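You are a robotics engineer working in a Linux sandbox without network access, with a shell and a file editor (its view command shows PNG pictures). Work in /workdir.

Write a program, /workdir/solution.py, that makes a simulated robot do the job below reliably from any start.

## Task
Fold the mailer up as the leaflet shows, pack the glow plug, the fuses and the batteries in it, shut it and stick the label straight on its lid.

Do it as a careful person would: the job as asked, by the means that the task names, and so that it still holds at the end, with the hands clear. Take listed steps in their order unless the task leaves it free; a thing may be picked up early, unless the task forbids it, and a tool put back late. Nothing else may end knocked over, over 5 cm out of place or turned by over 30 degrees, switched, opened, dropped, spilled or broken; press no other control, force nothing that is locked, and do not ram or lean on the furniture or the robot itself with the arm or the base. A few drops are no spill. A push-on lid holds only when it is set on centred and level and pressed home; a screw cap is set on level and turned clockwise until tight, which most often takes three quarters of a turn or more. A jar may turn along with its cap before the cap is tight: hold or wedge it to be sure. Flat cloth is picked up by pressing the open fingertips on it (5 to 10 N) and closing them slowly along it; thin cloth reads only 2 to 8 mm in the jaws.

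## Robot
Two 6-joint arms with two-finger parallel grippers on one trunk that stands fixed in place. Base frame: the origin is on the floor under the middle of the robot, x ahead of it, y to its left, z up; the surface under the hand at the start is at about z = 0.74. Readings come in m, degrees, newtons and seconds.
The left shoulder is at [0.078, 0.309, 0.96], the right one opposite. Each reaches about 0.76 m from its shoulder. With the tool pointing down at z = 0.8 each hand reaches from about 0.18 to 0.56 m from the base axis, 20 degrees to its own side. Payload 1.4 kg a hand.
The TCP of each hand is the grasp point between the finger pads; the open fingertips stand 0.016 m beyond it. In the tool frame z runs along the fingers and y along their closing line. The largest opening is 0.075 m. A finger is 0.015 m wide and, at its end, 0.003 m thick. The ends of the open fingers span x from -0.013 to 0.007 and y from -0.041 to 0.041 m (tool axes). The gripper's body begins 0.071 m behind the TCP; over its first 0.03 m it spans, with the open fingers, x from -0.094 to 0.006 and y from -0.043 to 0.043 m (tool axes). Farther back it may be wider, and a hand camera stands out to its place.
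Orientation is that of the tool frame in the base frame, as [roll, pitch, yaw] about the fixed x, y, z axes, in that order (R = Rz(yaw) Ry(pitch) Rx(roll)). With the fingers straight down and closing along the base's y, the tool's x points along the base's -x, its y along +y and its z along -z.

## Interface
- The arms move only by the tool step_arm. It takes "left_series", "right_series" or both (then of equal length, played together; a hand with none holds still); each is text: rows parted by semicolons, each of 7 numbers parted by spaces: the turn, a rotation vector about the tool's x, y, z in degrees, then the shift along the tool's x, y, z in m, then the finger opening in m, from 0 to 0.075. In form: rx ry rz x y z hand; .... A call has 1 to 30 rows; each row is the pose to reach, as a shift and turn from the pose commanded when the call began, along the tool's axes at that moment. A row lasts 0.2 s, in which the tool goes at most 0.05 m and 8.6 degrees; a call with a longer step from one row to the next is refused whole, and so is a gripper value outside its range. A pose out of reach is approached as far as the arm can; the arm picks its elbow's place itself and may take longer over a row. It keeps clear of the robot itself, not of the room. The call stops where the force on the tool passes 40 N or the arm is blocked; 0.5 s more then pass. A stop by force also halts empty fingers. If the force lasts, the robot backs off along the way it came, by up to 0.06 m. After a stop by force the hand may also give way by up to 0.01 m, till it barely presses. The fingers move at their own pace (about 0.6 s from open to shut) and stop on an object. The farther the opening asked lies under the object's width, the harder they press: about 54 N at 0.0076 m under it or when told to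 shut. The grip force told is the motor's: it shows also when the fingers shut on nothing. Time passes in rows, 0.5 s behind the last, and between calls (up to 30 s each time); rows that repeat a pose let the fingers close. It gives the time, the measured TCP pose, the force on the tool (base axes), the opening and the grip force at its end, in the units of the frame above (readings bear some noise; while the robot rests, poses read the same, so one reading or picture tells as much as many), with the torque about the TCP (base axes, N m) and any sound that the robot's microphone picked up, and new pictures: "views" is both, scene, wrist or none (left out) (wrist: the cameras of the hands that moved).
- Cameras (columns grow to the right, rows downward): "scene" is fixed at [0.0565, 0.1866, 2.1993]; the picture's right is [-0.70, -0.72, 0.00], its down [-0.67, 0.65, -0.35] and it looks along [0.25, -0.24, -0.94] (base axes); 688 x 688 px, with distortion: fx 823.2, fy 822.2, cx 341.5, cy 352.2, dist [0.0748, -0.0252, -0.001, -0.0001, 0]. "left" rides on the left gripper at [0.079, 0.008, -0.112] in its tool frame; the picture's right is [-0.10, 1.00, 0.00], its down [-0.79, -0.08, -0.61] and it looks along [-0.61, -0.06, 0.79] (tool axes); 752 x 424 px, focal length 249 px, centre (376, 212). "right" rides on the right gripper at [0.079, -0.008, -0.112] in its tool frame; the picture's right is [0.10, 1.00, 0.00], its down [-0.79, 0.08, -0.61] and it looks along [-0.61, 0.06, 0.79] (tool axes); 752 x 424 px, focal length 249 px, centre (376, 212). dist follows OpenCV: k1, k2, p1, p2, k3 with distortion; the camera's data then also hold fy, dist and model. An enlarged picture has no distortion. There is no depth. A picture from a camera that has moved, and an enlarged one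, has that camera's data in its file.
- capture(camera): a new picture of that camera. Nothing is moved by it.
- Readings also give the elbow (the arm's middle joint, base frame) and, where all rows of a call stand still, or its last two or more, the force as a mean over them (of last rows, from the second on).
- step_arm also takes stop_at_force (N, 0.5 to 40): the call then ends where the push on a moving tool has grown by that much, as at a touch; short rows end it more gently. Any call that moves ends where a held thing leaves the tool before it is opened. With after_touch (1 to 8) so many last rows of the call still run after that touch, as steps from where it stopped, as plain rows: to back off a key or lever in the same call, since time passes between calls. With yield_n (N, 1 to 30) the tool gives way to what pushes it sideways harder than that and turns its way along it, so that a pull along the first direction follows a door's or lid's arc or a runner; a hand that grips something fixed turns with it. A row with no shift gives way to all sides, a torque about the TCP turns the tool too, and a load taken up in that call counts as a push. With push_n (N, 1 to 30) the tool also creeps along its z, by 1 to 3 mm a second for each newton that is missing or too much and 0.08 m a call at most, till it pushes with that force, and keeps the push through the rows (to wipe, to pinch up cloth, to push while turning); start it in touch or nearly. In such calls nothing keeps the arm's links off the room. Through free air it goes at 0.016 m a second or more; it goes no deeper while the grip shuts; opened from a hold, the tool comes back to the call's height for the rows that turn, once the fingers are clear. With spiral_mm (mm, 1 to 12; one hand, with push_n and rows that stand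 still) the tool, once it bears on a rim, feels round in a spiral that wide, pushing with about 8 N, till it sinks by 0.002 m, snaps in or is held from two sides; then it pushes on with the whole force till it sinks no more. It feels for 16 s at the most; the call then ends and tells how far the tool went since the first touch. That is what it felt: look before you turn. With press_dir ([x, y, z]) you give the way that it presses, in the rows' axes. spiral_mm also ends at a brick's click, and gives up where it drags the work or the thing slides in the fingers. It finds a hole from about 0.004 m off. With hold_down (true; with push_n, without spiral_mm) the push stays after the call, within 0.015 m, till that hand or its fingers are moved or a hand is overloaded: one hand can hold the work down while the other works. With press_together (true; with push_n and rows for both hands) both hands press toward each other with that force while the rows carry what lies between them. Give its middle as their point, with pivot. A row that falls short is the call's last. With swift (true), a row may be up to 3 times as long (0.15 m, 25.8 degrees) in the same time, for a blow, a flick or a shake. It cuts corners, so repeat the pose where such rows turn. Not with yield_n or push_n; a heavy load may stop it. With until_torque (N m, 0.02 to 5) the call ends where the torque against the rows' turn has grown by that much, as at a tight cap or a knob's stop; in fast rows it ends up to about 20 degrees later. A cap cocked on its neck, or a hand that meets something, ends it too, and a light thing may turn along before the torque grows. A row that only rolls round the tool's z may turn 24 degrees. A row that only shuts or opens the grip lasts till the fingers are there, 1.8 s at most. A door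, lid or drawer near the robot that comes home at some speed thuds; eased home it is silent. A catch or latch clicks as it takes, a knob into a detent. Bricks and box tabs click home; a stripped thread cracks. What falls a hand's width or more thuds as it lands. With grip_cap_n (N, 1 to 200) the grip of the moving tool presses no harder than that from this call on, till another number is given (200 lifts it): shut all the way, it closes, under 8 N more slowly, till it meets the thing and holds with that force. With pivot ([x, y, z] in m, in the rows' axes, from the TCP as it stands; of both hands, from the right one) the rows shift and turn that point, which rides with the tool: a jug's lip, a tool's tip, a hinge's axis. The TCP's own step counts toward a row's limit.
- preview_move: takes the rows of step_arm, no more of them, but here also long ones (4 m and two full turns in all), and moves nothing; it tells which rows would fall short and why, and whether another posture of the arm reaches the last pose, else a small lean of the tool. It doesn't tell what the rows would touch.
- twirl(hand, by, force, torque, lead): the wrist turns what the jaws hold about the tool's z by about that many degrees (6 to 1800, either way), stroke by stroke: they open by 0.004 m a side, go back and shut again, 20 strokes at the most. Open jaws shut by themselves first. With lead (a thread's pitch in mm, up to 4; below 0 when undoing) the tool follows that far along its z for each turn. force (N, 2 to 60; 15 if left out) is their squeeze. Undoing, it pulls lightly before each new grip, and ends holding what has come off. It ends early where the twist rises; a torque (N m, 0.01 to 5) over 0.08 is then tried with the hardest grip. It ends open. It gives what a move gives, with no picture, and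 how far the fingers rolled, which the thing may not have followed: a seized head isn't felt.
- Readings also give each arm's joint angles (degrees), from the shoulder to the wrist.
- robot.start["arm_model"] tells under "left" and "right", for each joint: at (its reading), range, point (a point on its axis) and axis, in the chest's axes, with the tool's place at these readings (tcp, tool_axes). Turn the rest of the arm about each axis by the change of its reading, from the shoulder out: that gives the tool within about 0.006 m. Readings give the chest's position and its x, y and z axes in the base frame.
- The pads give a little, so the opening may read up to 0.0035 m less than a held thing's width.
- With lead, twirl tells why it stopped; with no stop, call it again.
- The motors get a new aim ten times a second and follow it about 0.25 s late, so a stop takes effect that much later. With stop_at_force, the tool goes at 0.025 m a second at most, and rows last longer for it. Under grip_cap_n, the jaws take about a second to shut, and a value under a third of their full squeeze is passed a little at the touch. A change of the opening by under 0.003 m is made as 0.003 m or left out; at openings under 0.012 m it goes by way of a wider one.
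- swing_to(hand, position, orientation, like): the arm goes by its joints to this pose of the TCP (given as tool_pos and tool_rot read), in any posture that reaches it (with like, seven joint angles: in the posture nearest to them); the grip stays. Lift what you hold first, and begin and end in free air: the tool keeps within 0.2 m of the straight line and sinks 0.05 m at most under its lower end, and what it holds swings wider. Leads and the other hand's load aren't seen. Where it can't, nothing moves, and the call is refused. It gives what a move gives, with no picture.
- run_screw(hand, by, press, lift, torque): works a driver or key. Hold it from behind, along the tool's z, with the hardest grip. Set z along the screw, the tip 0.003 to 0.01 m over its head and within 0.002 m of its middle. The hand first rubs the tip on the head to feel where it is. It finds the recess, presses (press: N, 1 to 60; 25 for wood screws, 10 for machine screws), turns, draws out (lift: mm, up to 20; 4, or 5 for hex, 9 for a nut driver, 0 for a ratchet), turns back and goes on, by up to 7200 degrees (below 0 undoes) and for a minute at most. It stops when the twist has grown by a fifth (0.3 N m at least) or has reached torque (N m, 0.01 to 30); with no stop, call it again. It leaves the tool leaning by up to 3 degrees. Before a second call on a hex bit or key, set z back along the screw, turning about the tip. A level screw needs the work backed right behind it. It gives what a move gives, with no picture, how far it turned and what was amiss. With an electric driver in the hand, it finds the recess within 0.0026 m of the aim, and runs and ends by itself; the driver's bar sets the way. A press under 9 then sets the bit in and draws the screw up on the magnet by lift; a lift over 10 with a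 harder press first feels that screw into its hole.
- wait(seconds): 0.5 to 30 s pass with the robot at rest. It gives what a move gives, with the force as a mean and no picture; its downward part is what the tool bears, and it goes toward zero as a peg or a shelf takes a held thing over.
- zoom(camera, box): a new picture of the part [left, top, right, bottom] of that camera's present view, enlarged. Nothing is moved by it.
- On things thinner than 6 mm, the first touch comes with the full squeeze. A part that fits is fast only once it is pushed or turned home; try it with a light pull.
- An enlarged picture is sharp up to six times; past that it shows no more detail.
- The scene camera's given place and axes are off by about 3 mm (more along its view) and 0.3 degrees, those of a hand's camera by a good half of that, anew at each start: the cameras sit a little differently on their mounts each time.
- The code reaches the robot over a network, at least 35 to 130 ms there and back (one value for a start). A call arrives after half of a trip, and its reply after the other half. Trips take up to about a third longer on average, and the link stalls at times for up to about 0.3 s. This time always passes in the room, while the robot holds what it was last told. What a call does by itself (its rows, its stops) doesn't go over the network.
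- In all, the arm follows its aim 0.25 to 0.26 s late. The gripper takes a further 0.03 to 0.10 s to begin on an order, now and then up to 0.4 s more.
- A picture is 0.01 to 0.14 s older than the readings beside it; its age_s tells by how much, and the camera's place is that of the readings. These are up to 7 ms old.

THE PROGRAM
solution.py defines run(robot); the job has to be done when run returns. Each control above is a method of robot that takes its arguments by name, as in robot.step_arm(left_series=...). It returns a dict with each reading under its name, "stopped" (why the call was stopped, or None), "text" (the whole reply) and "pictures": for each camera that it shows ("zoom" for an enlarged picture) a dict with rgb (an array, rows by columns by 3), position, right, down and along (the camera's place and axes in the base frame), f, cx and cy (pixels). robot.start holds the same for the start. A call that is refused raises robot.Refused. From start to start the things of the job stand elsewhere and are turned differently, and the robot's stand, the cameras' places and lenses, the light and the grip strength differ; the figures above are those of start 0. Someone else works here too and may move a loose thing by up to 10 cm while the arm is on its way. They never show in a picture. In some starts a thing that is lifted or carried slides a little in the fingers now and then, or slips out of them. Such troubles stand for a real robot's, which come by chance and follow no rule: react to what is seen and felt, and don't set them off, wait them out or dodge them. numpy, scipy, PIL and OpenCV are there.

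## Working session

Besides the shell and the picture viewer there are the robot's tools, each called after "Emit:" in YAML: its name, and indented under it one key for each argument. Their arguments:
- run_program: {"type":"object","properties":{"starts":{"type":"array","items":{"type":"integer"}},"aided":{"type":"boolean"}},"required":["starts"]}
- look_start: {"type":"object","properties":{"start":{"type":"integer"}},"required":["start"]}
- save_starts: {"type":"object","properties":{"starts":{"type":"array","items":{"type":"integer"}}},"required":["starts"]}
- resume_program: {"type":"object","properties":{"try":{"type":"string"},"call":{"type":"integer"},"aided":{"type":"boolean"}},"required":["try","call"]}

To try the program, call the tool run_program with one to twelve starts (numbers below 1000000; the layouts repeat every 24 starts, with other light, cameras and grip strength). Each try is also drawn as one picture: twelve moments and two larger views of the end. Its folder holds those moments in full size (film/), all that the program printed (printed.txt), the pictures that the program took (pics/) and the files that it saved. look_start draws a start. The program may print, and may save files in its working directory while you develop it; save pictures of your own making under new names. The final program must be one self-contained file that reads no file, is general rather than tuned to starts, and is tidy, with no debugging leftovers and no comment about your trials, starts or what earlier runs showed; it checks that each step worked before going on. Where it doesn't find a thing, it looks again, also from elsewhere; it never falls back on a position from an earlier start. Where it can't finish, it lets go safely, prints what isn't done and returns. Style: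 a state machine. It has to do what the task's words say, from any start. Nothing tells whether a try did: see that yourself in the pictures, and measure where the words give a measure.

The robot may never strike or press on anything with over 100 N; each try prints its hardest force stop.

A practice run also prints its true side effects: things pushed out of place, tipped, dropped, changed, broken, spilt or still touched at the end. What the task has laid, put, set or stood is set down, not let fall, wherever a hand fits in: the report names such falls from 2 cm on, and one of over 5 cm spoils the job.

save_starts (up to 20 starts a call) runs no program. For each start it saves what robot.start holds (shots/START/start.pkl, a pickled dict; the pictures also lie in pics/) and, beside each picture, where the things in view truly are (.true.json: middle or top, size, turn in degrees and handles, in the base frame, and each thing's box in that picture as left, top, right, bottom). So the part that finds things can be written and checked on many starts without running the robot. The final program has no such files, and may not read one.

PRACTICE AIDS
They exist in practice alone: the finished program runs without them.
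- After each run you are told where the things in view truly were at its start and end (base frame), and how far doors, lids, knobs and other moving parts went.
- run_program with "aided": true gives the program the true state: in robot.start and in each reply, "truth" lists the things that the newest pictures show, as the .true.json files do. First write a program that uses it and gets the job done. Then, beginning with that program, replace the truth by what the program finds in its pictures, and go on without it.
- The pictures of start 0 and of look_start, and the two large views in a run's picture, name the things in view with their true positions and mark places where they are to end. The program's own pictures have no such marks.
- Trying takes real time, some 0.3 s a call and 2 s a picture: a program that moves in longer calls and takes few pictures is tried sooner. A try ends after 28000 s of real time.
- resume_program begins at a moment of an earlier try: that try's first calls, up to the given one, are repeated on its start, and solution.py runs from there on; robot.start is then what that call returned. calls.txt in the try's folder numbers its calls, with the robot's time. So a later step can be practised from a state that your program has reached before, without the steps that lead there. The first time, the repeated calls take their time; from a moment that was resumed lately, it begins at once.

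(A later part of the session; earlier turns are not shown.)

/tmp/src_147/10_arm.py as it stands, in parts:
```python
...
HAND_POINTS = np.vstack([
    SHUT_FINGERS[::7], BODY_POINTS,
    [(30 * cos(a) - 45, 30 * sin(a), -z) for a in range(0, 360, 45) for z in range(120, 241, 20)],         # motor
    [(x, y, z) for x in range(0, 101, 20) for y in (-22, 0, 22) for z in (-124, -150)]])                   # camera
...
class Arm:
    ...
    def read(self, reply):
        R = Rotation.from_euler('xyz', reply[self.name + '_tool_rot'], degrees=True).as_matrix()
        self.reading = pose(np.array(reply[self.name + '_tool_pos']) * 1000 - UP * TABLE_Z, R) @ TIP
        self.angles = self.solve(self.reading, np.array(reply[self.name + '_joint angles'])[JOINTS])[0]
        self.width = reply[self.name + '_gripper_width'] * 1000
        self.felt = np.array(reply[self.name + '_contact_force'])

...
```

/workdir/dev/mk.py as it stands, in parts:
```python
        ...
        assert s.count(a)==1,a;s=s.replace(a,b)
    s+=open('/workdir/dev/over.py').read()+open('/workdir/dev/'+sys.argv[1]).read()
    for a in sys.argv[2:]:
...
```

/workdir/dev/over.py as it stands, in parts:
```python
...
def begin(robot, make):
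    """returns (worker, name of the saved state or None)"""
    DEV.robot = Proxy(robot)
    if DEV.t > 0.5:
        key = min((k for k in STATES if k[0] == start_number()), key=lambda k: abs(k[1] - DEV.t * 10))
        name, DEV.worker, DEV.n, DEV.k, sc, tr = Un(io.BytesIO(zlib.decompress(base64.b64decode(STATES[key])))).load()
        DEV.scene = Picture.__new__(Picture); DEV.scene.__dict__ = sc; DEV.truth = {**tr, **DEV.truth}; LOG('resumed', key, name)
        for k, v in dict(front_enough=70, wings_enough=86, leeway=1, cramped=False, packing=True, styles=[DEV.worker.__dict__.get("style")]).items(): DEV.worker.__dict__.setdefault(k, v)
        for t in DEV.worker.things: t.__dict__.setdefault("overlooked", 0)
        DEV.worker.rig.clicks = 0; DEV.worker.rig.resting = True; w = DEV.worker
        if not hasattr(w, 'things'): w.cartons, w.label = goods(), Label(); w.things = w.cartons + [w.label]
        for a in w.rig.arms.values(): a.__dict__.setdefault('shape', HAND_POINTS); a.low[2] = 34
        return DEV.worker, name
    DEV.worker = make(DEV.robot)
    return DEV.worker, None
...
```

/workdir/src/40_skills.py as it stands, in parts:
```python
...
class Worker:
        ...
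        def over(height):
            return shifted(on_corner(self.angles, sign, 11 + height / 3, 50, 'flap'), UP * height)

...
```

```bash
cd /workdir; cut -c1-175 runs/149_start1053/log.txt | grep -E "INJ|spread|-- |TROUBLE|PRINT|TRACE|END|STOPPED|[LR]wi=|!hands|!route"; cat runs/149_start1053/printed.txt
```

```text
620.0 INJECTED right wing 140.0
623.7   see43 lr ok 449/79 d1,-0,0 fr=85() ba=73() fl=25() Rou=36() Rwi=40()
623.7 -- roll_sides | fr=85 ba=73 fl=25 Rwi=40 @429,47,-89 c399
632.2   see44 lr ok 1020/45 d1,-1,-0 fr=82() li=-4() fl=31() RF=82() RB=79() Rwi=59() LF=94()
673.7 spread from 56 to -30 r [116.   96.2 103.4] aim [115.8  94.4  99.8] F [ 1.3 -4.8  1. ] |  
679.3   see49 lr ok 420/58 d1,-0,-0 fr=84() ba=73() li=-4() fl=27() Rwi=-3()
679.3 -- spread_wing | Rwi=-3 LF=93 @432,46,-89 c430
687.3   see50 lr ok 631/54 d0,-1,-0 Rwi=-10()
735.0 -- roll_sides | fr=90 ba=90 RF=90 RB=90 Rou=90 Rto=88 Rin=92 Rwi=-13 Lin=0 @436,43,-89 c460
742.2   see54 lr ok 716/115 d-1,-0,0 Rwi=-9()
761.3 -- roll_sides | Lou=37 @436,44,-89 c476
806.5 INJECTED left wing 168.0
812.0   see58 lr ok 512/41 d1,-1,-2 ba=85() Lou=34() Lwi=90()
812.0 -- roll_sides | ba=85 Lwi=90 @440,43,-90 c513
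818.9   see59 lr ok 853/40 d4,-3,0 fr=90() Lwi=88()
859.2 spread from 88 to -30 l [-114.1   87.   108.2] aim [-116.2   84.2  103.6] F [-0.8 -4.   1.4] |  
866.5   see62 lr ok 459/66 d0,-1,-0 Lwi=-9()
866.5 -- spread_wing | fl=23 Lwi=-9 @439,41,-90 c546
924.7 -- roll_sides | ba=90 LB=90 Lou=90 Lto=88 Lin=92 @440,44,-91 c587
924.7 TROUBLE move_mailer ValueError('max() iterable argument is empty') Traceback (most recent call last):
938.0 -- recover | @445,43,-92 c597
938.0 TROUBLE move_mailer ValueError('max() iterable argument is empty') Traceback (most recent call last):
950.0 -- recover | @445,43,-91 c607
950.0 TROUBLE move_mailer ValueError('max() iterable argument is empty') Traceback (most recent call last):
961.9 -- recover | @446,43,-92 c617
961.9 TROUBLE move_mailer ValueError('max() iterable argument is empty') Traceback (most recent call last):
973.9 -- recover | @446,44,-91 c627
973.9 TROUBLE move_mailer ValueError('max() iterable argument is empty') Traceback (most recent call last):
985.6 -- recover | @447,43,-92 c637
985.6 TROUBLE move_mailer ValueError('max() iterable argument is empty') Traceback (most recent call last):
997.3 -- recover | @447,43,-92 c647
997.3 TROUBLE move_mailer ValueError('max() iterable argument is empty') Traceback (most recent call last):
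1009.2 -- recover | @447,43,-91 c657
1009.2 TROUBLE move_mailer ValueError('max() iterable argument is empty') Traceback (most recent call last):
1021.6 -- recover | @447,43,-92 c667
1021.6 TROUBLE move_mailer ValueError('max() iterable argument is empty') Traceback (most recent call last):
1021.6 PRINT Stopped: trouble in move_mailer: max() iterable argument is empty
1033.6 PRINT Not done: packing the goods
1033.6 PRINT Not done: folding the wings of the lid
1033.6 PRINT Not done: folding the tuck flap
1033.6 PRINT Not done: shutting the lid
1033.6 PRINT Not done: peeling the label off
1033.6 PRINT Not done: laying the label on the lid
1033.6 PRINT Not done: sticking the label down straight
```

```bash
cd /workdir; grep -A14 -m1 "TROUBLE" runs/149_start1053/log.txt | cut -c1-170; grep -B2 -m1 "TROUBLE" runs/149_start1053/log.txt | cut -c1-150; sed -n '/    def trace\|    def reachable\|    def haul/,$p' src/40_skills.py | head -5; grep -n "    def " src/40_skills.py | sed -n '28,60p' | tr -s ' ' | tr '\n' ' '; sed -n '/    def steer/,/    def swivel/p' src/40_skills.py
```

```text
924.7 TROUBLE move_mailer ValueError('max() iterable argument is empty') Traceback (most recent call last):
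  File "solution.py", line 2573, in step
    return getattr(self, state)()
           ~~~~~~~~~~~~~~~~~~~~^^
  File "solution.py", line 2668, in move_mailer
    self.steer(course)
    ~~~~~~~~~~^^^^^^^^
  File "solution.py", line 2013, in steer
    arm, track = longest(tracks)
                 ~~~~~~~^^^^^^^^
  File "solution.py", line 1433, in longest
    arm, track = max(tracks, key=lambda entry: len(entry[1]))
                 ~~~^^^^^^^^^^^^^^^^^^^^^^^^^^^^^^^^^^^^^^^^^
ValueError: max() iterable argument is empty

924.7 -- roll_sides | ba=90 LB=90 Lou=90 Lto=88 Lin=92 @440,44,-91 c587
924.7 move [440.3  43.9] -90.9 -> [420. -10.] -90.0
924.7 TROUBLE move_mailer ValueError('max() iterable argument is empty') Traceback (most recent call last):
    def haul(self, *tracks, down=0.0):
        """Hands follow their tracks in step, pressing down with this force, and make up for their lag in the end."""
        paths = [Path(arm) for arm, _ in tracks]
        for path, (_, track) in zip(paths, tracks):
            for A, B in zip(track, track[1:]):
272: def follow(self, arm, bend, start, goal): 278: def stroke(self, arm, bend, goal): 297: def release(self, arm, bend, angle): 305: def fold(self, move): 316: def let_off(self, move): 324: def prise(self, move, aside): 351: def spread(self, move, wing, goal): 357: def place(angle, give=0): 374: def roll(self, move): 393: def curl(self, move, goal): 416: def lock(self, arm, sign): 434: def count_tabs(self, sign): 443: def squeeze(self, arm, sign, place): 449: def rock(self, arm, sign): 455: def draw_down(self, arm, pinch): 463: def seat(self, arm, sign, y): 472: def relock(self, arm, sign): 480: def crease_flap(self, arm, holder, sign): 482: def grasp(lid, flap): 485: def through(*stages): 505: def astride(self, arm, sign, panel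, *stages): 513: def tuck(self, arm, holder, sign): 515: def over(height): 541: def passable(self, arm, poses): 543: def fits(T): 551: def trail(self, arm, spot, course, leans=LEANS): 564: def land(self, *tracks): 572: def haul(self, *tracks, down=0.0): 587: def lift_off(self, *arms): 591: def reach_for(self, *tracks): 599: def steer(self, course): 614: def slide(self, course): 621: def swivel(self, course):     def steer(self, course):
        """Takes the mailer by its front wall along a course of poses, as far as one grip reaches."""
        tracks = [(arm, self.passable(arm, [M @ on_front(self.angles, camera, 18, 15) for M in course]))
                  for camera in (0, 180) for arm in self.nearest_first()]
        arm, track = longest(tracks)
        G = inv(course[0]) @ track[0]
        self.park(self.other(arm), beyond=track)
        if self.reach_for((arm, track)):
            self.pinch(arm, G, force=20)
            held, start = shifted(G, (self.where(arm) - G)[:3, 3] * [1, 1, 0]), arm.true_pose()
            self.haul((arm, [M @ held for M in course[:len(track)]]))
            self.mailer.follow(held[:3, 3], arm.true_pose()[:3, 3], turn_of((arm.true_pose() @ inv(start))[:3, :3])[2])
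            self.unpinch(arm)
            self.look()

    def slide(self, course):
        """Slides the mailer along a straight course with a fingertip, as far as it reaches."""
        spots = sorted(flat_spots(self.angles), key=lambda spot: np.linalg.norm(spot - MIDDLE[:3, 3]))[:6]
        arm, track = longest((arm, self.trail(arm, spot, course)) for spot in spots for arm in self.nearest_first())
        self.park(self.other(arm), beyond=track)
        self.drag_mailer((arm, track))

    def swivel(self, course):
```

```bash
cd /workdir; sed -n '/    def course/,/    def [a-z_]*(self/p' src/50_plan.py; grep -n "max(\[\|min(\[\|max((\|min((\|max([a-z_]*, key\|min([a-z_]*, key" src/4*.py src/5*.py src/6*.py | cut -c1-190
```

```text
    def course(self, M, goal, angles):
        """The mailer's poses on its way to a goal. Without a handle it slides or turns, and turns only where there is room."""
        def about(pivot):
            return [T @ inv(MIDDLE) for T in legs(start, pose(pivot, start[:3, :3]), pose(pivot, end[:3, :3]), end)]

        if has_handle(angles):
            return legs(M, goal)
        start, end = M @ MIDDLE, goal @ MIDDLE
        distance, angle = gap(M, goal)
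        if angle < (12 if distance > 25 else 4):
            return legs(M, shifted(M, (goal - M)[:3, 3]))
        pivots = [T[:3, 3] for T in (start, end) if 380 < T[0, 3] < 475 and -60 < T[1, 3] < 170]
        options = []
        for pivot in pivots + [(x, y, 0) for x in (390, 415, 440, 465) for y in range(-40, 161, 25)]:
            poses = about(pivot)
            X = card_points(angles, poses)
            lack = (np.maximum(0, 28 - self.label.distance(X).min(1)) + np.maximum(0, X[..., 0].max(1) - self.far)
                    + np.maximum(0, 160 - X[..., 0].min(1)))
            slides = [np.linalg.norm(T[:3, 3] - pivot) > 14 for T in (start, end)]
            options.append((len(poses) + 12 * sum(slides) + lack.sum() / 2, poses if slides[0] else about(start[:3, 3])))
        return min(options, key=lambda option: option[0])[1]

    def in_the_way(self, X):
src/40_skills.py:14:    return np.max([X[:, 0] - 155, abs(X[:, 1]) - 425, X[:, 2] - 170], 0).min()
src/40_skills.py:23:    arm, track = max(tracks, key=lambda entry: len(entry[1]))
src/40_skills.py:64:        return min([shelf_distance(X)] + things)
src/40_skills.py:85:            return min([self.clearance(arm, poses)] + hands)
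src/40_skills.py:106:        return max(paths, key=lambda entry: entry[0])[1]
src/40_skills.py:119:            delay = max((0, 4, -4, 9, -9, len(tracks[1]), -len(tracks[0])), key=merit)
src/45_goods.py:206:        T = max(berths, key=lambda T: min(7, self.clearance(arm, [self.at(over(T, z)) for z in range(0, 81, 10)], upper)))
src/50_plan.py:61:        (count, _), M = max(((merit(M), M) for M in places), key=lambda entry: entry[0])
src/50_plan.py:74:        _, self.side, moves, places = max(options, key=lambda option: option[0])
src/50_plan.py:109:        return min(options, key=lambda option: option[0])[1]
src/60_job.py:113:        _, action = min([self.way_out(carton, zone, later) for carton in cartons], key=lambda way: way[0])
```

```bash
cd /workdir; python3 - <<'E'
s=open('dev/over.py').read()
a="a.__dict__.setdefault('shape', HAND_POINTS); a.low[2] = 34"
assert a in s
open('dev/over.py','w').write(s.replace(a,"a.shape = HAND_POINTS if np.array_equal(a.shape, HAND_POINTS) else a.shape"))
E
python3 dev/mk.py xb1.py 145@1053:take_stock358
```

```text
145_start1053 state_1053_5624_take_stock358.pkl
```

Emit:
resume_program:
  try: "145_start1053"
  call: 358

```text
start 1053: the program ran to its end; ended at 1377 s after 543 calls; force stops 0; side effects: none; picture: runs/150_start1053/film.png
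truly, at the start (base frame, m): mailer middle [0.479, 0.113, 0.741], turned 30.0 degrees; glow plug middle [0.571, 0.367, 0.749], turned -19.0 degrees; mailer inside top [0.477, 0.117, 0.743], turned 30.0 degrees; fuses middle [0.349, 0.496, 0.748], turned 96.0 degrees; batteries middle [0.561, 0.467, 0.748], turned -168.0 degrees; label middle [0.654, -0.166, 0.815], turned -102.0 degrees; mailer left inner wall middle [0.318, 0.019, 0.741], turned to 0.0 degrees (shut 90.0, open 0.0); mailer left wall top middle [0.345, 0.035, 0.741], turned to -0.0 degrees (shut 90.0, open 0.0); mailer left outer wall middle [0.373, 0.052, 0.741], turned to -0.0 degrees (shut 90.0, open 0.0); mailer left back ear middle [0.337, 0.128, 0.741], turned to 0.0 degrees (shut 90.0, open 0.0); mailer left lid wing middle [0.304, 0.208, 0.741], turned to 0.0 degrees (shut 90.0, open 0.0); mailer tuck flap middle [0.353, 0.329, 0.741], turned to -0.0 degrees (shut 90.0, open 0.0); mailer left front ear middle [0.422, -0.017, 0.741], turned to -0.0 degrees (shut 90.0, open 0.0); mailer lid middle [0.393, 0.26, 0.741], turned to -0.0 degrees (shut 90.0, open 0.0); mailer back wall middle [0.436, 0.187, 0.741], turned to -0.0 degrees (shut 90.0, open 0.0); mailer right lid wing middle [0.482, 0.313, 0.741], turned to 0.0 degrees (shut 90.0, open 0.0)
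truly, at the end (base frame, m): label middle [0.406, -0.028, 0.799], turned -90.0 degrees; mailer left wall top middle [0.407, 0.066, 0.8], turned to 81.1 degrees (shut 90.0, open 0.0); mailer right wall top middle [0.406, -0.115, 0.8], turned to 82.7 degrees (shut 90.0, open 0.0); mailer left outer wall middle [0.407, 0.069, 0.771], turned to 89.6 degrees (shut 90.0, open 0.0); mailer right outer wall middle [0.406, -0.118, 0.771], turned to 89.6 degrees (shut 90.0, open 0.0); mailer left inner wall middle [0.407, 0.062, 0.772], turned to 98.1 degrees (shut 90.0, open 0.0); mailer right inner wall middle [0.406, -0.111, 0.772], turned to 96.6 degrees (shut 90.0, open 0.0); mailer left lid wing middle [0.407, 0.054, 0.776], turned to 99.9 degrees (shut 90.0, open 0.0); mailer front wall middle [0.349, -0.024, 0.77], turned to 89.4 degrees (shut 90.0, open 0.0); mailer tuck flap middle [0.352, -0.024, 0.769], turned to 88.0 degrees (shut 90.0, open 0.0); mailer lid middle [0.407, -0.024, 0.797], turned to 91.5 degrees (shut 90.0, open 0.0); mailer back wall middle [0.462, -0.025, 0.771], turned to 90.9 degrees (shut 90.0, open 0.0)
truly, parts that move: mailer left inner wall turns from 90 (shut) to 0 (open) degrees: 0 at the start, -1.6 to 105.2 on the way, 98.1 at the end; mailer left wall top turns from 90 (shut) to 0 (open) degrees: -0 at the start, -0 to 99.5 on the way, 81.1 at the end; mailer left outer wall turns from 90 (shut) to 0 (open) degrees: -0 at the start, -0 to 90.5 on the way, 89.6 at the end; mailer left back ear turns from 90 (shut) to 0 (open) degrees: 0 at the start, 0 to 90.3 on the way, 89.5 at the end; mailer left lid wing turns from 90 (shut) to 0 (open) degrees: 0 at the start, -43.4 to 172 on the way, 99.9 at the end; mailer tuck flap turns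 from 90 (shut) to 0 (open) degrees: -0 at the start, -0 to 113.6 on the way, 88 at the end; mailer left front ear turns from 90 (shut) to 0 (open) degrees: -0 at the start, -0 to 97.7 on the way, 89.5 at the end; mailer lid turns from 90 (shut) to 0 (open) degrees: -0 at the start, -9.5 to 91.5 on the way, 91.5 at the end
```

```bash
cd /workdir; cut -c1-150 runs/150_start1053/log.txt | grep -E "INJ|spread|TROUBLE|PRINT|TRACE|STOPPED|-- fold_wings|-- shut"; python3 dev/mk.py; python3 dev/lint.py; diff /tmp/solution_147.py solution.py; grep -nE "LOG\(|REP\(|DEV|open\(" solution.py; cp solution.py /tmp/solution_151.py; rm -rf /tmp/src_151; cp -r src /tmp/src_151
```

```text
607.4 INJECTED right wing 138.0
649.9 spread from 76 to -30 r [117.4  92.4 104.3] aim [115.9  90.9 101.1] F [ 1.7 -4.8  1.1] |  
655.0 -- spread_wing | Rwi=-9 @424,45,-91 c412
775.2 INJECTED left wing 173.0
827.9 spread from 58 to -30 l [-116.2   87.   108.3] aim [-116.1   83.5  103.6] F [-1.1 -4.5  1.2] |  
835.5 -- spread_wing | fl=23 Lwi=-8 @431,40,-93 c526
1149.9 -- fold_wings | Rwi=98 @423,-10,-89 c750
1203.0 -- fold_wings | Lwi=100 @421,-12,-90 c788
1272.0 -- shut_lid | li=87 fl=82 @419,-17,-89 c829
unused arg plausible picture
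unused arg plausible C
unused arg plausible T
unused arg distance T
unused arg opening angle
unused arg opening angle
unused arg opening angle
unused arg outcome angle
attrs never read set()
lines 2877 longest 140 over140 0
["            print('Stopped:', reason)", "            print('Not done:', work)", "            print('The hands are not clear:', trouble)"]
1021a1022
> JUTTING = 14    # a wing that is bent in farther than this stands in the way of its side
1036,1037c1037,1038
< def on_face(panel, angles, spot, R):
<     """Shut fingers that bear on a panel's outer face, with their tips behind a spot on it."""
---
> def on_face(panel, angles, spot, R, face=-1):
>     """Shut fingers that bear on a panel's outer face (-1) or its inner one (1), with their tips at a spot on it."""
1040,1041c1041,1042
<     depth = points[outside(OUTLINE[panel], points) < 0, 2].max() + HALF
<     return pose(apply(F, [*spot, -depth]), R)
---
>     depth = (-face * points[outside(OUTLINE[panel], points) < 0, 2]).max() + HALF
>     return pose(apply(F, [*spot, face * depth]), R)
1180a1182,1188
> def inside_wing(angles, wing):
>     """Fingertips on a wing's inner face."""
>     sign, stages = AWAY[wing][0], [-40, 0, 50, 100]
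>     R = leaning(np.interp(angles[wing], stages, [48, 48, 54, 54]), np.interp(angles[wing], stages, [28, 20, 8, 0]), sign)
>     return on_face(wing, angles, (sign * 119, 163), R, 1)
> 
> 
1619,1620c1627,1628
<     def touch(self, move):
<         """One hand holds the mailer, and the other comes against the card where the bend begins."""
---
>     def take_hold(self, move):
>         """One hand holds the mailer for a move, and the other waits above the place where the bend begins."""
1633a1642,1646
> 
>     def touch(self, move):
>         """One hand holds the mailer, and the other comes against the card."""
>         arm, bend = self.hand[move.sign], move.bend
>         self.take_hold(move)
1734a1748,1769
>     def spread(self, move, wing, goal):
>         """With the mailer held as for a move, pushes a wing back to this angle. The lid gives way to it."""
>         arm = self.hand[move.sign]
>         self.take_hold(move)
>         start, lid = self.angles[wing], self.angles['lid']
> 
>         def place(angle, give=0):
>             return self.at(inside_wing({**self.angles, wing: angle, 'lid': lid - give}, wing))
> 
>         first, last = place(start + 17), place(25)
>         self.go((arm, shifted(first, -first[:3, 2] * 50)))
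>         path = Path(arm).to(first, step=20)
>         for angle in np.linspace(start, goal, int((start - goal) / 11) + 2):
>             load = min(1, (start - angle) / ELASTIC)
>             across = panel_frames({**self.angles, wing: angle})[wing][:3, 2]
>             path.to(place(angle, 9 * load), self.way(across) * -2 * load)
>         self.rig.play(path)
>         self.rig.wait(3)
>         self.rig.play(Path(arm).to(place(0), rows=2).to(last, rows=2).by(-last[:3, 2] * 50))
>         self.mailer.expect({wing: 0, 'lid': lid}, UNSURE)
>         self.let_off(move)
> 
2655c2690,2706
<         return self.make(side_move(self.angles))
---
>         move = side_move(self.angles)
>         wing = SIDES[move.sign] + ' wing'
>         if isinstance(move.bend, Roll) and self.angles[wing] > JUTTING and self.attempts['spreading the ' + wing] < 5:
>             return 'spread_wing'
>         return self.make(move)
> 
>     def spread_wing(self):
>         """A wing that has been bent in too early is pushed out of its side's way, if a second look bears it out."""
>         move = side_move(self.angles)
>         if state := self.make_room(move):
>             return state
>         wing = SIDES[move.sign] + ' wing'
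>         before = self.attempt('spreading the ' + wing, np.inf)
>         self.review(wing, 'lid')
>         if self.angles[wing] > JUTTING:
>             self.spread(move, wing, -30 - 8 * min(before, 2))
>         return 'take_stock'
```

Emit:
run_program:
  starts: [1068,1069,1070,1071,1072,1073,1074,1075,1076,1077,1078,1079]

```text
start 1068: the program ran to its end; ended at 1292 s after 891 calls; force stops 0; side effects: none; picture: runs/151_start1068/film.png
truly, at the start (base frame, m): mailer middle [0.432, -0.073, 0.741], turned -100.0 degrees; glow plug middle [0.395, 0.226, 0.749], turned -69.0 degrees; mailer inside top [0.436, -0.073, 0.743], turned -100.0 degrees; fuses middle [0.611, 0.074, 0.748], turned 6.0 degrees; batteries middle [0.515, 0.366, 0.748], turned -48.0 degrees; label middle [0.461, -0.472, 0.815], turned -72.0 degrees; mailer right front ear middle [0.33, -0.172, 0.741], turned to -0.0 degrees (shut 90.0, open 0.0); mailer right outer wall middle [0.412, -0.193, 0.741], turned to -0.0 degrees (shut 90.0, open 0.0); mailer right wall top middle [0.406, -0.225, 0.741], turned to 0.0 degrees (shut 90.0, open 0.0); mailer right inner wall middle [0.401, -0.257, 0.741], turned to 0.0 degrees (shut 90.0, open 0.0); mailer front wall middle [0.348, -0.058, 0.741], turned to 0.0 degrees (shut 90.0, open 0.0); mailer left front ear middle [0.368, 0.055, 0.741], turned to -0.0 degrees (shut 90.0, open 0.0); mailer left inner wall middle [0.463, 0.111, 0.741], turned to 0.0 degrees (shut 90.0, open 0.0); mailer left wall top middle [0.458, 0.08, 0.741], turned to 0.0 degrees (shut 90.0, open 0.0); mailer right back ear middle [0.496, -0.2, 0.741], turned to 0.0 degrees (shut 90.0, open 0.0); mailer left outer wall middle [0.453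, 0.048, 0.741], turned to -0.0 degrees (shut 90.0, open 0.0)
truly, at the end (base frame, m): label middle [0.415, -0.095, 0.799], turned -91.0 degrees; label feeder middle [0.5, -0.46, 0.777], turned -72.0 degrees; mailer left wall top middle [0.42, -0.005, 0.799], turned to 93.0 degrees (shut 90.0, open 0.0); mailer right wall top middle [0.415, -0.185, 0.8], turned to 80.7 degrees (shut 90.0, open 0.0); mailer left outer wall middle [0.42, -0.001, 0.771], turned to 89.5 degrees (shut 90.0, open 0.0); mailer right outer wall middle [0.415, -0.188, 0.771], turned to 89.6 degrees (shut 90.0, open 0.0); mailer left inner wall middle [0.42, -0.008, 0.771], turned to 86.3 degrees (shut 90.0, open 0.0); mailer left lid wing middle [0.42, -0.016, 0.776], turned to 98.8 degrees (shut 90.0, open 0.0); mailer right inner wall middle [0.415, -0.181, 0.772], turned to 98.5 degrees (shut 90.0, open 0.0); mailer front wall middle [0.361, -0.093, 0.77], turned to 89.4 degrees (shut 90.0, open 0.0); mailer tuck flap middle [0.364, -0.093, 0.769], turned to 88.0 degrees (shut 90.0, open 0.0); mailer lid middle [0.418, -0.095, 0.797], turned to 91.5 degrees (shut 90.0, open 0.0); mailer back wall middle [0.474, -0.096, 0.771], turned to 90.9 degrees (shut 90.0, open 0.0)
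truly, parts that move: mailer right front ear turns from 90 (shut) to 0 (open) degrees: -0 at the start, -11.5 to 168.6 on the way, 89.5 at the end; mailer right outer wall turns from 90 (shut) to 0 (open) degrees: -0 at the start, -0 to 90.6 on the way, 89.6 at the end; mailer right wall top turns from 90 (shut) to 0 (open) degrees: 0 at the start, 0 to 99.1 on the way, 80.7 at the end; mailer right inner wall turns from 90 (shut) to 0 (open) degrees: 0 at the start, -1.1 to 108.9 on the way, 98.5 at the end; mailer front wall turns from 90 (shut) to 0 (open) degrees: 0 at the start, 0 to 140.3 on the way, 89.4 at the end; mailer left front ear turns from 90 (shut) to 0 (open) degrees: -0 at the start, -11.5 to 159.8 on the way, 89.5 at the end; mailer left inner wall turns from 90 (shut) to 0 (open) degrees: 0 at the start, -1.1 to 103.4 on the way, 86.3 at the end; mailer left wall top turns from 90 (shut) to 0 (open) degrees: 0 at the start, 0 to 99.7 on the way, 93 at the end

start 1069: the program ran to its end; ended at 1440 s after 1005 calls; force stops 1, the hardest at 40 N; side effects: none; picture: runs/151_start1069/film.png
truly, at the start (base frame, m): mailer middle [0.321, 0.012, 0.741], turned -100.0 degrees; glow plug middle [0.255, 0.336, 0.749], turned 150.0 degrees; mailer inside top [0.325, 0.012, 0.743], turned -100.0 degrees; fuses middle [0.617, 0.264, 0.748], turned 48.0 degrees; batteries middle [0.501, 0.196, 0.748], turned 174.0 degrees; label middle [0.493, -0.258, 0.815], turned -57.0 degrees; mailer front wall middle [0.237, 0.028, 0.741], turned to 0.0 degrees (shut 90.0, open 0.0); mailer left inner wall middle [0.355, 0.196, 0.741], turned to 0.0 degrees (shut 90.0, open 0.0); mailer right front ear middle [0.217, -0.085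, 0.741], turned to -0.0 degrees (shut 90.0, open 0.0); mailer right outer wall middle [0.299, -0.108, 0.741], turned to -0.0 degrees (shut 90.0, open 0.0); mailer left wall top middle [0.349, 0.165, 0.741], turned to 0.0 degrees (shut 90.0, open 0.0); mailer right wall top middle [0.293, -0.14, 0.741], turned to 0.0 degrees (shut 90.0, open 0.0); mailer left front ear middle [0.259, 0.141, 0.741], turned to -0.0 degrees (shut 90.0, open 0.0); mailer left outer wall middle [0.343, 0.133, 0.741], turned to -0.0 degrees (shut 90.0, open 0.0); mailer back wall middle [0.405, -0.003, 0.741], turned to -0.0 degrees (shut 90.0, open 0.0); mailer right inner wall middle [0.287, -0.171, 0.741], turned to 0.0 degrees (shut 90.0, open 0.0)
truly, at the end (base frame, m): mailer middle [0.419, -0.041, 0.741], turned -87.0 degrees; label middle [0.416, -0.041, 0.799], turned -86.0 degrees; mailer right wall top middle [0.423, -0.131, 0.8], turned to 81.2 degrees (shut 90.0, open 0.0); mailer left wall top middle [0.414, 0.049, 0.799], turned to 94.0 degrees (shut 90.0, open 0.0); mailer right outer wall middle [0.424, -0.134, 0.771], turned to 89.6 degrees (shut 90.0, open 0.0); mailer left outer wall middle [0.414, 0.053, 0.771], turned to 89.5 degrees (shut 90.0, open 0.0); mailer right inner wall middle [0.423, -0.127, 0.772], turned to 98.0 degrees (shut 90.0, open 0.0); label feeder middle [0.528, -0.236, 0.777], turned -57.0 degrees; mailer left inner wall middle [0.414, 0.046, 0.771], turned to 85.3 degrees (shut 90.0, open 0.0); mailer left lid wing middle [0.415, 0.038, 0.776], turned to 99.0 degrees (shut 90.0, open 0.0); mailer front wall middle [0.362, -0.044, 0.77], turned to 89.4 degrees (shut 90.0, open 0.0); mailer tuck flap middle [0.365, -0.044, 0.769], turned to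 88.0 degrees (shut 90.0, open 0.0); mailer lid middle [0.419, -0.041, 0.797], turned to 91.5 degrees (shut 90.0, open 0.0); mailer back wall middle [0.475, -0.038, 0.771], turned to 90.9 degrees (shut 90.0, open 0.0)
truly, parts that move: mailer front wall turns from 90 (shut) to 0 (open) degrees: 0 at the start, 0 to 137.6 on the way, 89.4 at the end; mailer left inner wall turns from 90 (shut) to 0 (open) degrees: 0 at the start, -1.5 to 109.2 on the way, 85.3 at the end; mailer right front ear turns from 90 (shut) to 0 (open) degrees: -0 at the start, -5.7 to 172 on the way, 89.5 at the end; mailer right outer wall turns from 90 (shut) to 0 (open) degrees: -0 at the start, -0 to 91.7 on the way, 89.6 at the end; mailer left wall top turns from 90 (shut) to 0 (open) degrees: 0 at the start, 0 to 99.2 on the way, 94 at the end; mailer right wall top turns from 90 (shut) to 0 (open) degrees: 0 at the start, 0 to 98.4 on the way, 81.2 at the end; mailer left front ear turns from 90 (shut) to 0 (open) degrees: -0 at the start, -5.7 to 158.2 on the way, 89.5 at the end; mailer left outer wall turns from 90 (shut) to 0 (open) degrees: -0 at the start, -0 to 90.5 on the way, 89.5 at the end

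start 1070: the program ran to its end; ended at 1177 s after 820 calls; force stops 0; side effects: none; picture: runs/151_start1070/film.png
truly, at the start (base frame, m): mailer middle [0.407, 0.062, 0.741], turned -63.0 degrees; glow plug middle [0.413, 0.531, 0.749], turned 69.0 degrees; mailer inside top [0.411, 0.064, 0.743], turned -63.0 degrees; fuses middle [0.699, 0.24, 0.748], turned -116.0 degrees; batteries middle [0.471, 0.377, 0.748], turned -11.0 degrees; label middle [0.607, -0.183, 0.815], turned -66.0 degrees; mailer left inner wall middle [0.323, 0.229, 0.741], turned to 0.0 degrees (shut 90.0, open 0.0); mailer left wall top middle [0.337, 0.2, 0.741], turned to 0.0 degrees (shut 90.0, open 0.0); mailer left outer wall middle [0.352, 0.172, 0.741], turned to -0.0 degrees (shut 90.0, open 0.0); mailer left back ear middle [0.431, 0.203, 0.741], turned to 0.0 degrees (shut 90.0, open 0.0); mailer left front ear middle [0.28, 0.127, 0.741], turned to -0.0 degrees (shut 90.0, open 0.0); mailer left lid wing middle [0.513, 0.232, 0.741], turned to 0.0 degrees (shut 90.0, open 0.0); mailer back wall middle [0.484, 0.101, 0.741], turned to -0.0 degrees (shut 90.0, open 0.0); mailer front wall middle [0.331, 0.024, 0.741], turned to 0.0 degrees (shut 90.0, open 0.0); mailer right front ear middle [0.384, -0.078, 0.741], turned to -0.0 degrees (shut 90.0, open 0.0); mailer right inner wall middle [0.492, -0.104, 0.741], turned to 0.0 degrees (shut 90.0, open 0.0)
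truly, at the end (base frame, m): mailer middle [0.406, -0.008, 0.741], turned -88.0 degrees; label middle [0.405, -0.012, 0.799], turned -89.0 degrees; mailer left wall top middle [0.403, 0.082, 0.799], turned to 93.0 degrees (shut 90.0, open 0.0); mailer right wall top middle [0.409, -0.098, 0.8], turned to 81.4 degrees (shut 90.0, open 0.0); mailer left outer wall middle [0.403, 0.085, 0.771], turned to 89.5 degrees (shut 90.0, open 0.0); mailer right outer wall middle [0.41, -0.102, 0.771], turned to 89.6 degrees (shut 90.0, open 0.0); mailer left inner wall middle [0.403, 0.078, 0.771], turned to 86.3 degrees (shut 90.0, open 0.0); mailer right inner wall middle [0.409, -0.094, 0.772], turned to 97.8 degrees (shut 90.0, open 0.0); mailer left lid wing middle [0.404, 0.07, 0.776], turned to 99.6 degrees (shut 90.0, open 0.0); mailer front wall middle [0.35, -0.01, 0.77], turned to 89.4 degrees (shut 90.0, open 0.0); mailer lid middle [0.407, -0.008, 0.797], turned to 91.5 degrees (shut 90.0, open 0.0); mailer back wall middle [0.462, -0.006, 0.771], turned to 90.9 degrees (shut 90.0, open 0.0); label feeder middle [0.645, -0.166, 0.777], turned -66.0 degrees
truly, parts that move: mailer left inner wall turns from 90 (shut) to 0 (open) degrees: 0 at the start, -1.6 to 106.4 on the way, 86.3 at the end; mailer left wall top turns from 90 (shut) to 0 (open) degrees: 0 at the start, 0 to 99 on the way, 93 at the end; mailer left outer wall turns from 90 (shut) to 0 (open) degrees: -0 at the start, -0 to 90.5 on the way, 89.5 at the end; mailer left back ear turns from 90 (shut) to 0 (open) degrees: 0 at the start, 0 to 138.7 on the way, 89.5 at the end; mailer left front ear turns from 90 (shut) to 0 (open) degrees: -0 at the start, -7.1 to 171.6 on the way, 89.5 at the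 end; mailer left lid wing turns from 90 (shut) to 0 (open) degrees: 0 at the start, 0 to 172 on the way, 99.6 at the end; mailer back wall turns from 90 (shut) to 0 (open) degrees: -0 at the start, -0 to 133.3 on the way, 90.9 at the end; mailer front wall turns from 90 (shut) to 0 (open) degrees: 0 at the start, 0 to 138.3 on the way, 89.4 at the end

start 1071: the program ran to its end; ended at 1425 s after 975 calls; force stops 0; side effects: none; picture: runs/151_start1071/film.png
truly, at the start (base frame, m): mailer middle [0.526, 0.04, 0.741], turned 74.0 degrees; glow plug middle [0.348, 0.369, 0.749], turned -117.0 degrees; mailer inside top [0.522, 0.041, 0.743], turned 74.0 degrees; fuses middle [0.438, 0.427, 0.748], turned 154.0 degrees; batteries middle [0.582, 0.396, 0.748], turned 38.0 degrees; label middle [0.454, -0.271, 0.815], turned -93.0 degrees; mailer left lid wing middle [0.334, -0.014, 0.741], turned to 0.0 degrees (shut 90.0, open 0.0); mailer left back ear middle [0.414, -0.048, 0.741], turned to 0.0 degrees (shut 90.0, open 0.0); mailer tuck flap middle [0.285, 0.107, 0.741], turned to -0.0 degrees (shut 90.0, open 0.0); mailer lid middle [0.362, 0.086, 0.741], turned to -0.0 degrees (shut 90.0, open 0.0); mailer right lid wing middle [0.389, 0.185, 0.741], turned to 0.0 degrees (shut 90.0, open 0.0); mailer back wall middle [0.443, 0.063, 0.741], turned to -0.0 degrees (shut 90.0, open 0.0); mailer left wall top middle [0.484, -0.109, 0.741], turned to 0.0 degrees (shut 90.0, open 0.0); mailer left inner wall middle [0.476, -0.14, 0.741], turned to 0.0 degrees (shut 90.0, open 0.0); mailer left outer wall middle [0.493, -0.078, 0.741], turned to -0.0 degrees (shut 90.0, open 0.0); mailer right back ear middle [0.475, 0.173,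 0.741], turned to 0.0 degrees (shut 90.0, open 0.0)
truly, at the end (base frame, m): label middle [0.411, -0.02, 0.799], turned -90.0 degrees; label feeder middle [0.495, -0.273, 0.777], turned -93.0 degrees; mailer left wall top middle [0.416, 0.069, 0.799], turned to 92.0 degrees (shut 90.0, open 0.0); mailer right wall top middle [0.413, -0.112, 0.8], turned to 80.4 degrees (shut 90.0, open 0.0); mailer left outer wall middle [0.416, 0.072, 0.771], turned to 89.5 degrees (shut 90.0, open 0.0); mailer right outer wall middle [0.413, -0.115, 0.771], turned to 89.6 degrees (shut 90.0, open 0.0); mailer left inner wall middle [0.416, 0.065, 0.771], turned to 87.3 degrees (shut 90.0, open 0.0); mailer right inner wall middle [0.413, -0.108, 0.772], turned to 98.8 degrees (shut 90.0, open 0.0); mailer left lid wing middle [0.416, 0.057, 0.776], turned to 98.9 degrees (shut 90.0, open 0.0); mailer front wall middle [0.358, -0.021, 0.77], turned to 89.4 degrees (shut 90.0, open 0.0); mailer lid middle [0.415, -0.022, 0.797], turned to 91.5 degrees (shut 90.0, open 0.0); mailer tuck flap middle [0.361, -0.021, 0.769], turned to 88.0 degrees (shut 90.0, open 0.0); mailer back wall middle [0.47, -0.023, 0.771], turned to 90.9 degrees (shut 90.0, open 0.0)
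truly, parts that move: mailer left lid wing turns from 90 (shut) to 0 (open) degrees: 0 at the start, 0 to 172 on the way, 98.9 at the end; mailer left back ear turns from 90 (shut) to 0 (open) degrees: 0 at the start, 0 to 147.4 on the way, 89.5 at the end; mailer tuck flap turns from 90 (shut) to 0 (open) degrees: -0 at the start, -0 to 116 on the way, 88 at the end; mailer lid turns from 90 (shut) to 0 (open) degrees: -0 at the start, -10.7 to 91.5 on the way, 91.5 at the end; mailer right lid wing turns from 90 (shut) to 0 (open) degrees: 0 at the start, 0 to 171.7 on the way, 98 at the end; mailer back wall turns from 90 (shut) to 0 (open) degrees: -0 at the start, -0.1 to 133.7 on the way, 90.9 at the end; mailer left wall top turns from 90 (shut) to 0 (open) degrees: 0 at the start, 0 to 99.7 on the way, 92 at the end; mailer left inner wall turns from 90 (shut) to 0 (open) degrees: 0 at the start, -1.4 to 105.6 on the way, 87.3 at the end

start 1072: the program ran to its end; ended at 1206 s after 820 calls; force stops 0; side effects: none; picture: runs/151_start1072/film.png
truly, at the start (base frame, m): mailer middle [0.468, 0.114, 0.741], turned 32.0 degrees; glow plug middle [0.573, 0.411, 0.749], turned -18.0 degrees; mailer inside top [0.465, 0.118, 0.743], turned 32.0 degrees; fuses middle [0.434, 0.454, 0.748], turned 2.0 degrees; batteries middle [0.527, 0.52, 0.748], turned 24.0 degrees; label middle [0.459, -0.262, 0.815], turned -77.0 degrees; mailer left inner wall middle [0.31, 0.014, 0.741], turned to 0.0 degrees (shut 90.0, open 0.0); mailer left wall top middle [0.337, 0.031, 0.741], turned to 0.0 degrees (shut 90.0, open 0.0); mailer left outer wall middle [0.364, 0.049, 0.741], turned to -0.0 degrees (shut 90.0, open 0.0); mailer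 left back ear middle [0.326, 0.124, 0.741], turned to 0.0 degrees (shut 90.0, open 0.0); mailer left front ear middle [0.416, -0.018, 0.741], turned to -0.0 degrees (shut 90.0, open 0.0); mailer left lid wing middle [0.289, 0.203, 0.741], turned to 0.0 degrees (shut 90.0, open 0.0); mailer back wall middle [0.422, 0.187, 0.741], turned to -0.0 degrees (shut 90.0, open 0.0); mailer front wall middle [0.513, 0.043, 0.741], turned to 0.0 degrees (shut 90.0, open 0.0); mailer tuck flap middle [0.334, 0.325, 0.741], turned to -0.0 degrees (shut 90.0, open 0.0); mailer lid middle [0.377, 0.257, 0.741], turned to -0.0 degrees (shut 90.0, open 0.0)
truly, at the end (base frame, m): label middle [0.42, -0.02, 0.799], turned -94.0 degrees; label feeder middle [0.498, -0.253, 0.777], turned -77.0 degrees; mailer left wall top middle [0.425, 0.069, 0.8], turned to 90.5 degrees (shut 90.0, open 0.0); mailer right wall top middle [0.41, -0.111, 0.8], turned to 86.1 degrees (shut 90.0, open 0.0); mailer left outer wall middle [0.425, 0.072, 0.771], turned to 89.5 degrees (shut 90.0, open 0.0); mailer right outer wall middle [0.41, -0.114, 0.771], turned to 89.5 degrees (shut 90.0, open 0.0); mailer left inner wall middle [0.424, 0.065, 0.771], turned to 88.8 degrees (shut 90.0, open 0.0); mailer right inner wall middle [0.411, -0.107, 0.771], turned to 93.1 degrees (shut 90.0, open 0.0); mailer left lid wing middle [0.424, 0.057, 0.776], turned to 99.2 degrees (shut 90.0, open 0.0); mailer front wall middle [0.361, -0.017, 0.77], turned to 89.4 degrees (shut 90.0, open 0.0); mailer tuck flap middle [0.364, -0.017, 0.769], turned to 88.0 degrees (shut 90.0, open 0.0); mailer lid middle [0.418, -0.021, 0.797], turned to 91.5 degrees (shut 90.0, open 0.0); mailer back wall middle [0.473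, -0.026, 0.771], turned to 90.9 degrees (shut 90.0, open 0.0)
truly, parts that move: mailer left inner wall turns from 90 (shut) to 0 (open) degrees: 0 at the start, -1.6 to 109.8 on the way, 88.8 at the end; mailer left wall top turns from 90 (shut) to 0 (open) degrees: 0 at the start, -0.1 to 99.2 on the way, 90.5 at the end; mailer left outer wall turns from 90 (shut) to 0 (open) degrees: -0 at the start, -0 to 90.6 on the way, 89.5 at the end; mailer left back ear turns from 90 (shut) to 0 (open) degrees: 0 at the start, -0.1 to 148.6 on the way, 89.5 at the end; mailer left front ear turns from 90 (shut) to 0 (open) degrees: -0 at the start, -8.1 to 172 on the way, 89.5 at the end; mailer left lid wing turns from 90 (shut) to 0 (open) degrees: 0 at the start, 0 to 172 on the way, 99.2 at the end; mailer back wall turns from 90 (shut) to 0 (open) degrees: -0 at the start, -0 to 134.2 on the way, 90.9 at the end; mailer front wall turns from 90 (shut) to 0 (open) degrees: 0 at the start, 0 to 138.7 on the way, 89.4 at the end

start 1073: the program ran to its end; ended at 1148 s after 772 calls; force stops 0; side effects: none; picture: runs/151_start1073/film.png
truly, at the start (base frame, m): mailer middle [0.44, 0.1, 0.741], turned 34.0 degrees; glow plug middle [0.41, 0.392, 0.749], turned -175.0 degrees; mailer inside top [0.438, 0.104, 0.743], turned 34.0 degrees; fuses middle [0.553, 0.447, 0.748], turned -180.0 degrees; batteries middle [0.413, 0.481, 0.748], turned 6.0 degrees; label middle [0.59, -0.283, 0.815], turned -59.0 degrees; mailer left inner wall middle [0.285, -0.004, 0.741], turned to 0.0 degrees (shut 90.0, open 0.0); mailer left wall top middle [0.312, 0.014, 0.741], turned to 0.0 degrees (shut 90.0, open 0.0); mailer left outer wall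 middle [0.338, 0.032, 0.741], turned to -0.0 degrees (shut 90.0, open 0.0); mailer left front ear middle [0.392, -0.034, 0.741], turned to -0.0 degrees (shut 90.0, open 0.0); mailer left back ear middle [0.298, 0.106, 0.741], turned to 0.0 degrees (shut 90.0, open 0.0); mailer left lid wing middle [0.259, 0.184, 0.741], turned to 0.0 degrees (shut 90.0, open 0.0); mailer front wall middle [0.488, 0.03, 0.741], turned to 0.0 degrees (shut 90.0, open 0.0); mailer back wall middle [0.392, 0.171, 0.741], turned to -0.0 degrees (shut 90.0, open 0.0); mailer tuck flap middle [0.3, 0.307, 0.741], turned to -0.0 degrees (shut 90.0, open 0.0); mailer lid middle [0.345, 0.241, 0.741], turned to -0.0 degrees (shut 90.0, open 0.0)
truly, at the end (base frame, m): label middle [0.421, -0.051, 0.799], turned -89.0 degrees; mailer right wall top middle [0.426, -0.141, 0.8], turned to 80.6 degrees (shut 90.0, open 0.0); mailer left wall top middle [0.423, 0.04, 0.799], turned to 90.7 degrees (shut 90.0, open 0.0); mailer left outer wall middle [0.423, 0.043, 0.771], turned to 89.5 degrees (shut 90.0, open 0.0); mailer right outer wall middle [0.426, -0.144, 0.771], turned to 89.6 degrees (shut 90.0, open 0.0); mailer right inner wall middle [0.426, -0.137, 0.772], turned to 98.6 degrees (shut 90.0, open 0.0); mailer left inner wall middle [0.423, 0.036, 0.771], turned to 88.6 degrees (shut 90.0, open 0.0); mailer left lid wing middle [0.424, 0.028, 0.776], turned to 99.8 degrees (shut 90.0, open 0.0); mailer front wall middle [0.368, -0.051, 0.77], turned to 89.4 degrees (shut 90.0, open 0.0); mailer tuck flap middle [0.371, -0.051, 0.769], turned to 88.0 degrees (shut 90.0, open 0.0); mailer lid middle [0.425, -0.051, 0.797], turned to 91.5 degrees (shut 90.0, open 0.0); label feeder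 middle [0.625, -0.262, 0.777], turned -59.0 degrees; mailer back wall middle [0.481, -0.05, 0.771], turned to 90.9 degrees (shut 90.0, open 0.0)
truly, parts that move: mailer left inner wall turns from 90 (shut) to 0 (open) degrees: 0 at the start, -1.6 to 105.8 on the way, 88.6 at the end; mailer left wall top turns from 90 (shut) to 0 (open) degrees: 0 at the start, 0 to 99.4 on the way, 90.7 at the end; mailer left outer wall turns from 90 (shut) to 0 (open) degrees: -0 at the start, -0 to 90.5 on the way, 89.5 at the end; mailer left front ear turns from 90 (shut) to 0 (open) degrees: -0 at the start, -8.3 to 166.7 on the way, 89.5 at the end; mailer left back ear turns from 90 (shut) to 0 (open) degrees: 0 at the start, 0 to 139.2 on the way, 89.5 at the end; mailer left lid wing turns from 90 (shut) to 0 (open) degrees: 0 at the start, 0 to 172 on the way, 99.8 at the end; mailer front wall turns from 90 (shut) to 0 (open) degrees: 0 at the start, 0 to 138.8 on the way, 89.4 at the end; mailer back wall turns from 90 (shut) to 0 (open) degrees: -0 at the start, -0.1 to 134 on the way, 90.9 at the end

start 1074: the program ran to its end; ended at 1434 s after 1027 calls; force stops 1, the hardest at 40 N; side effects: none; picture: runs/151_start1074/film.png
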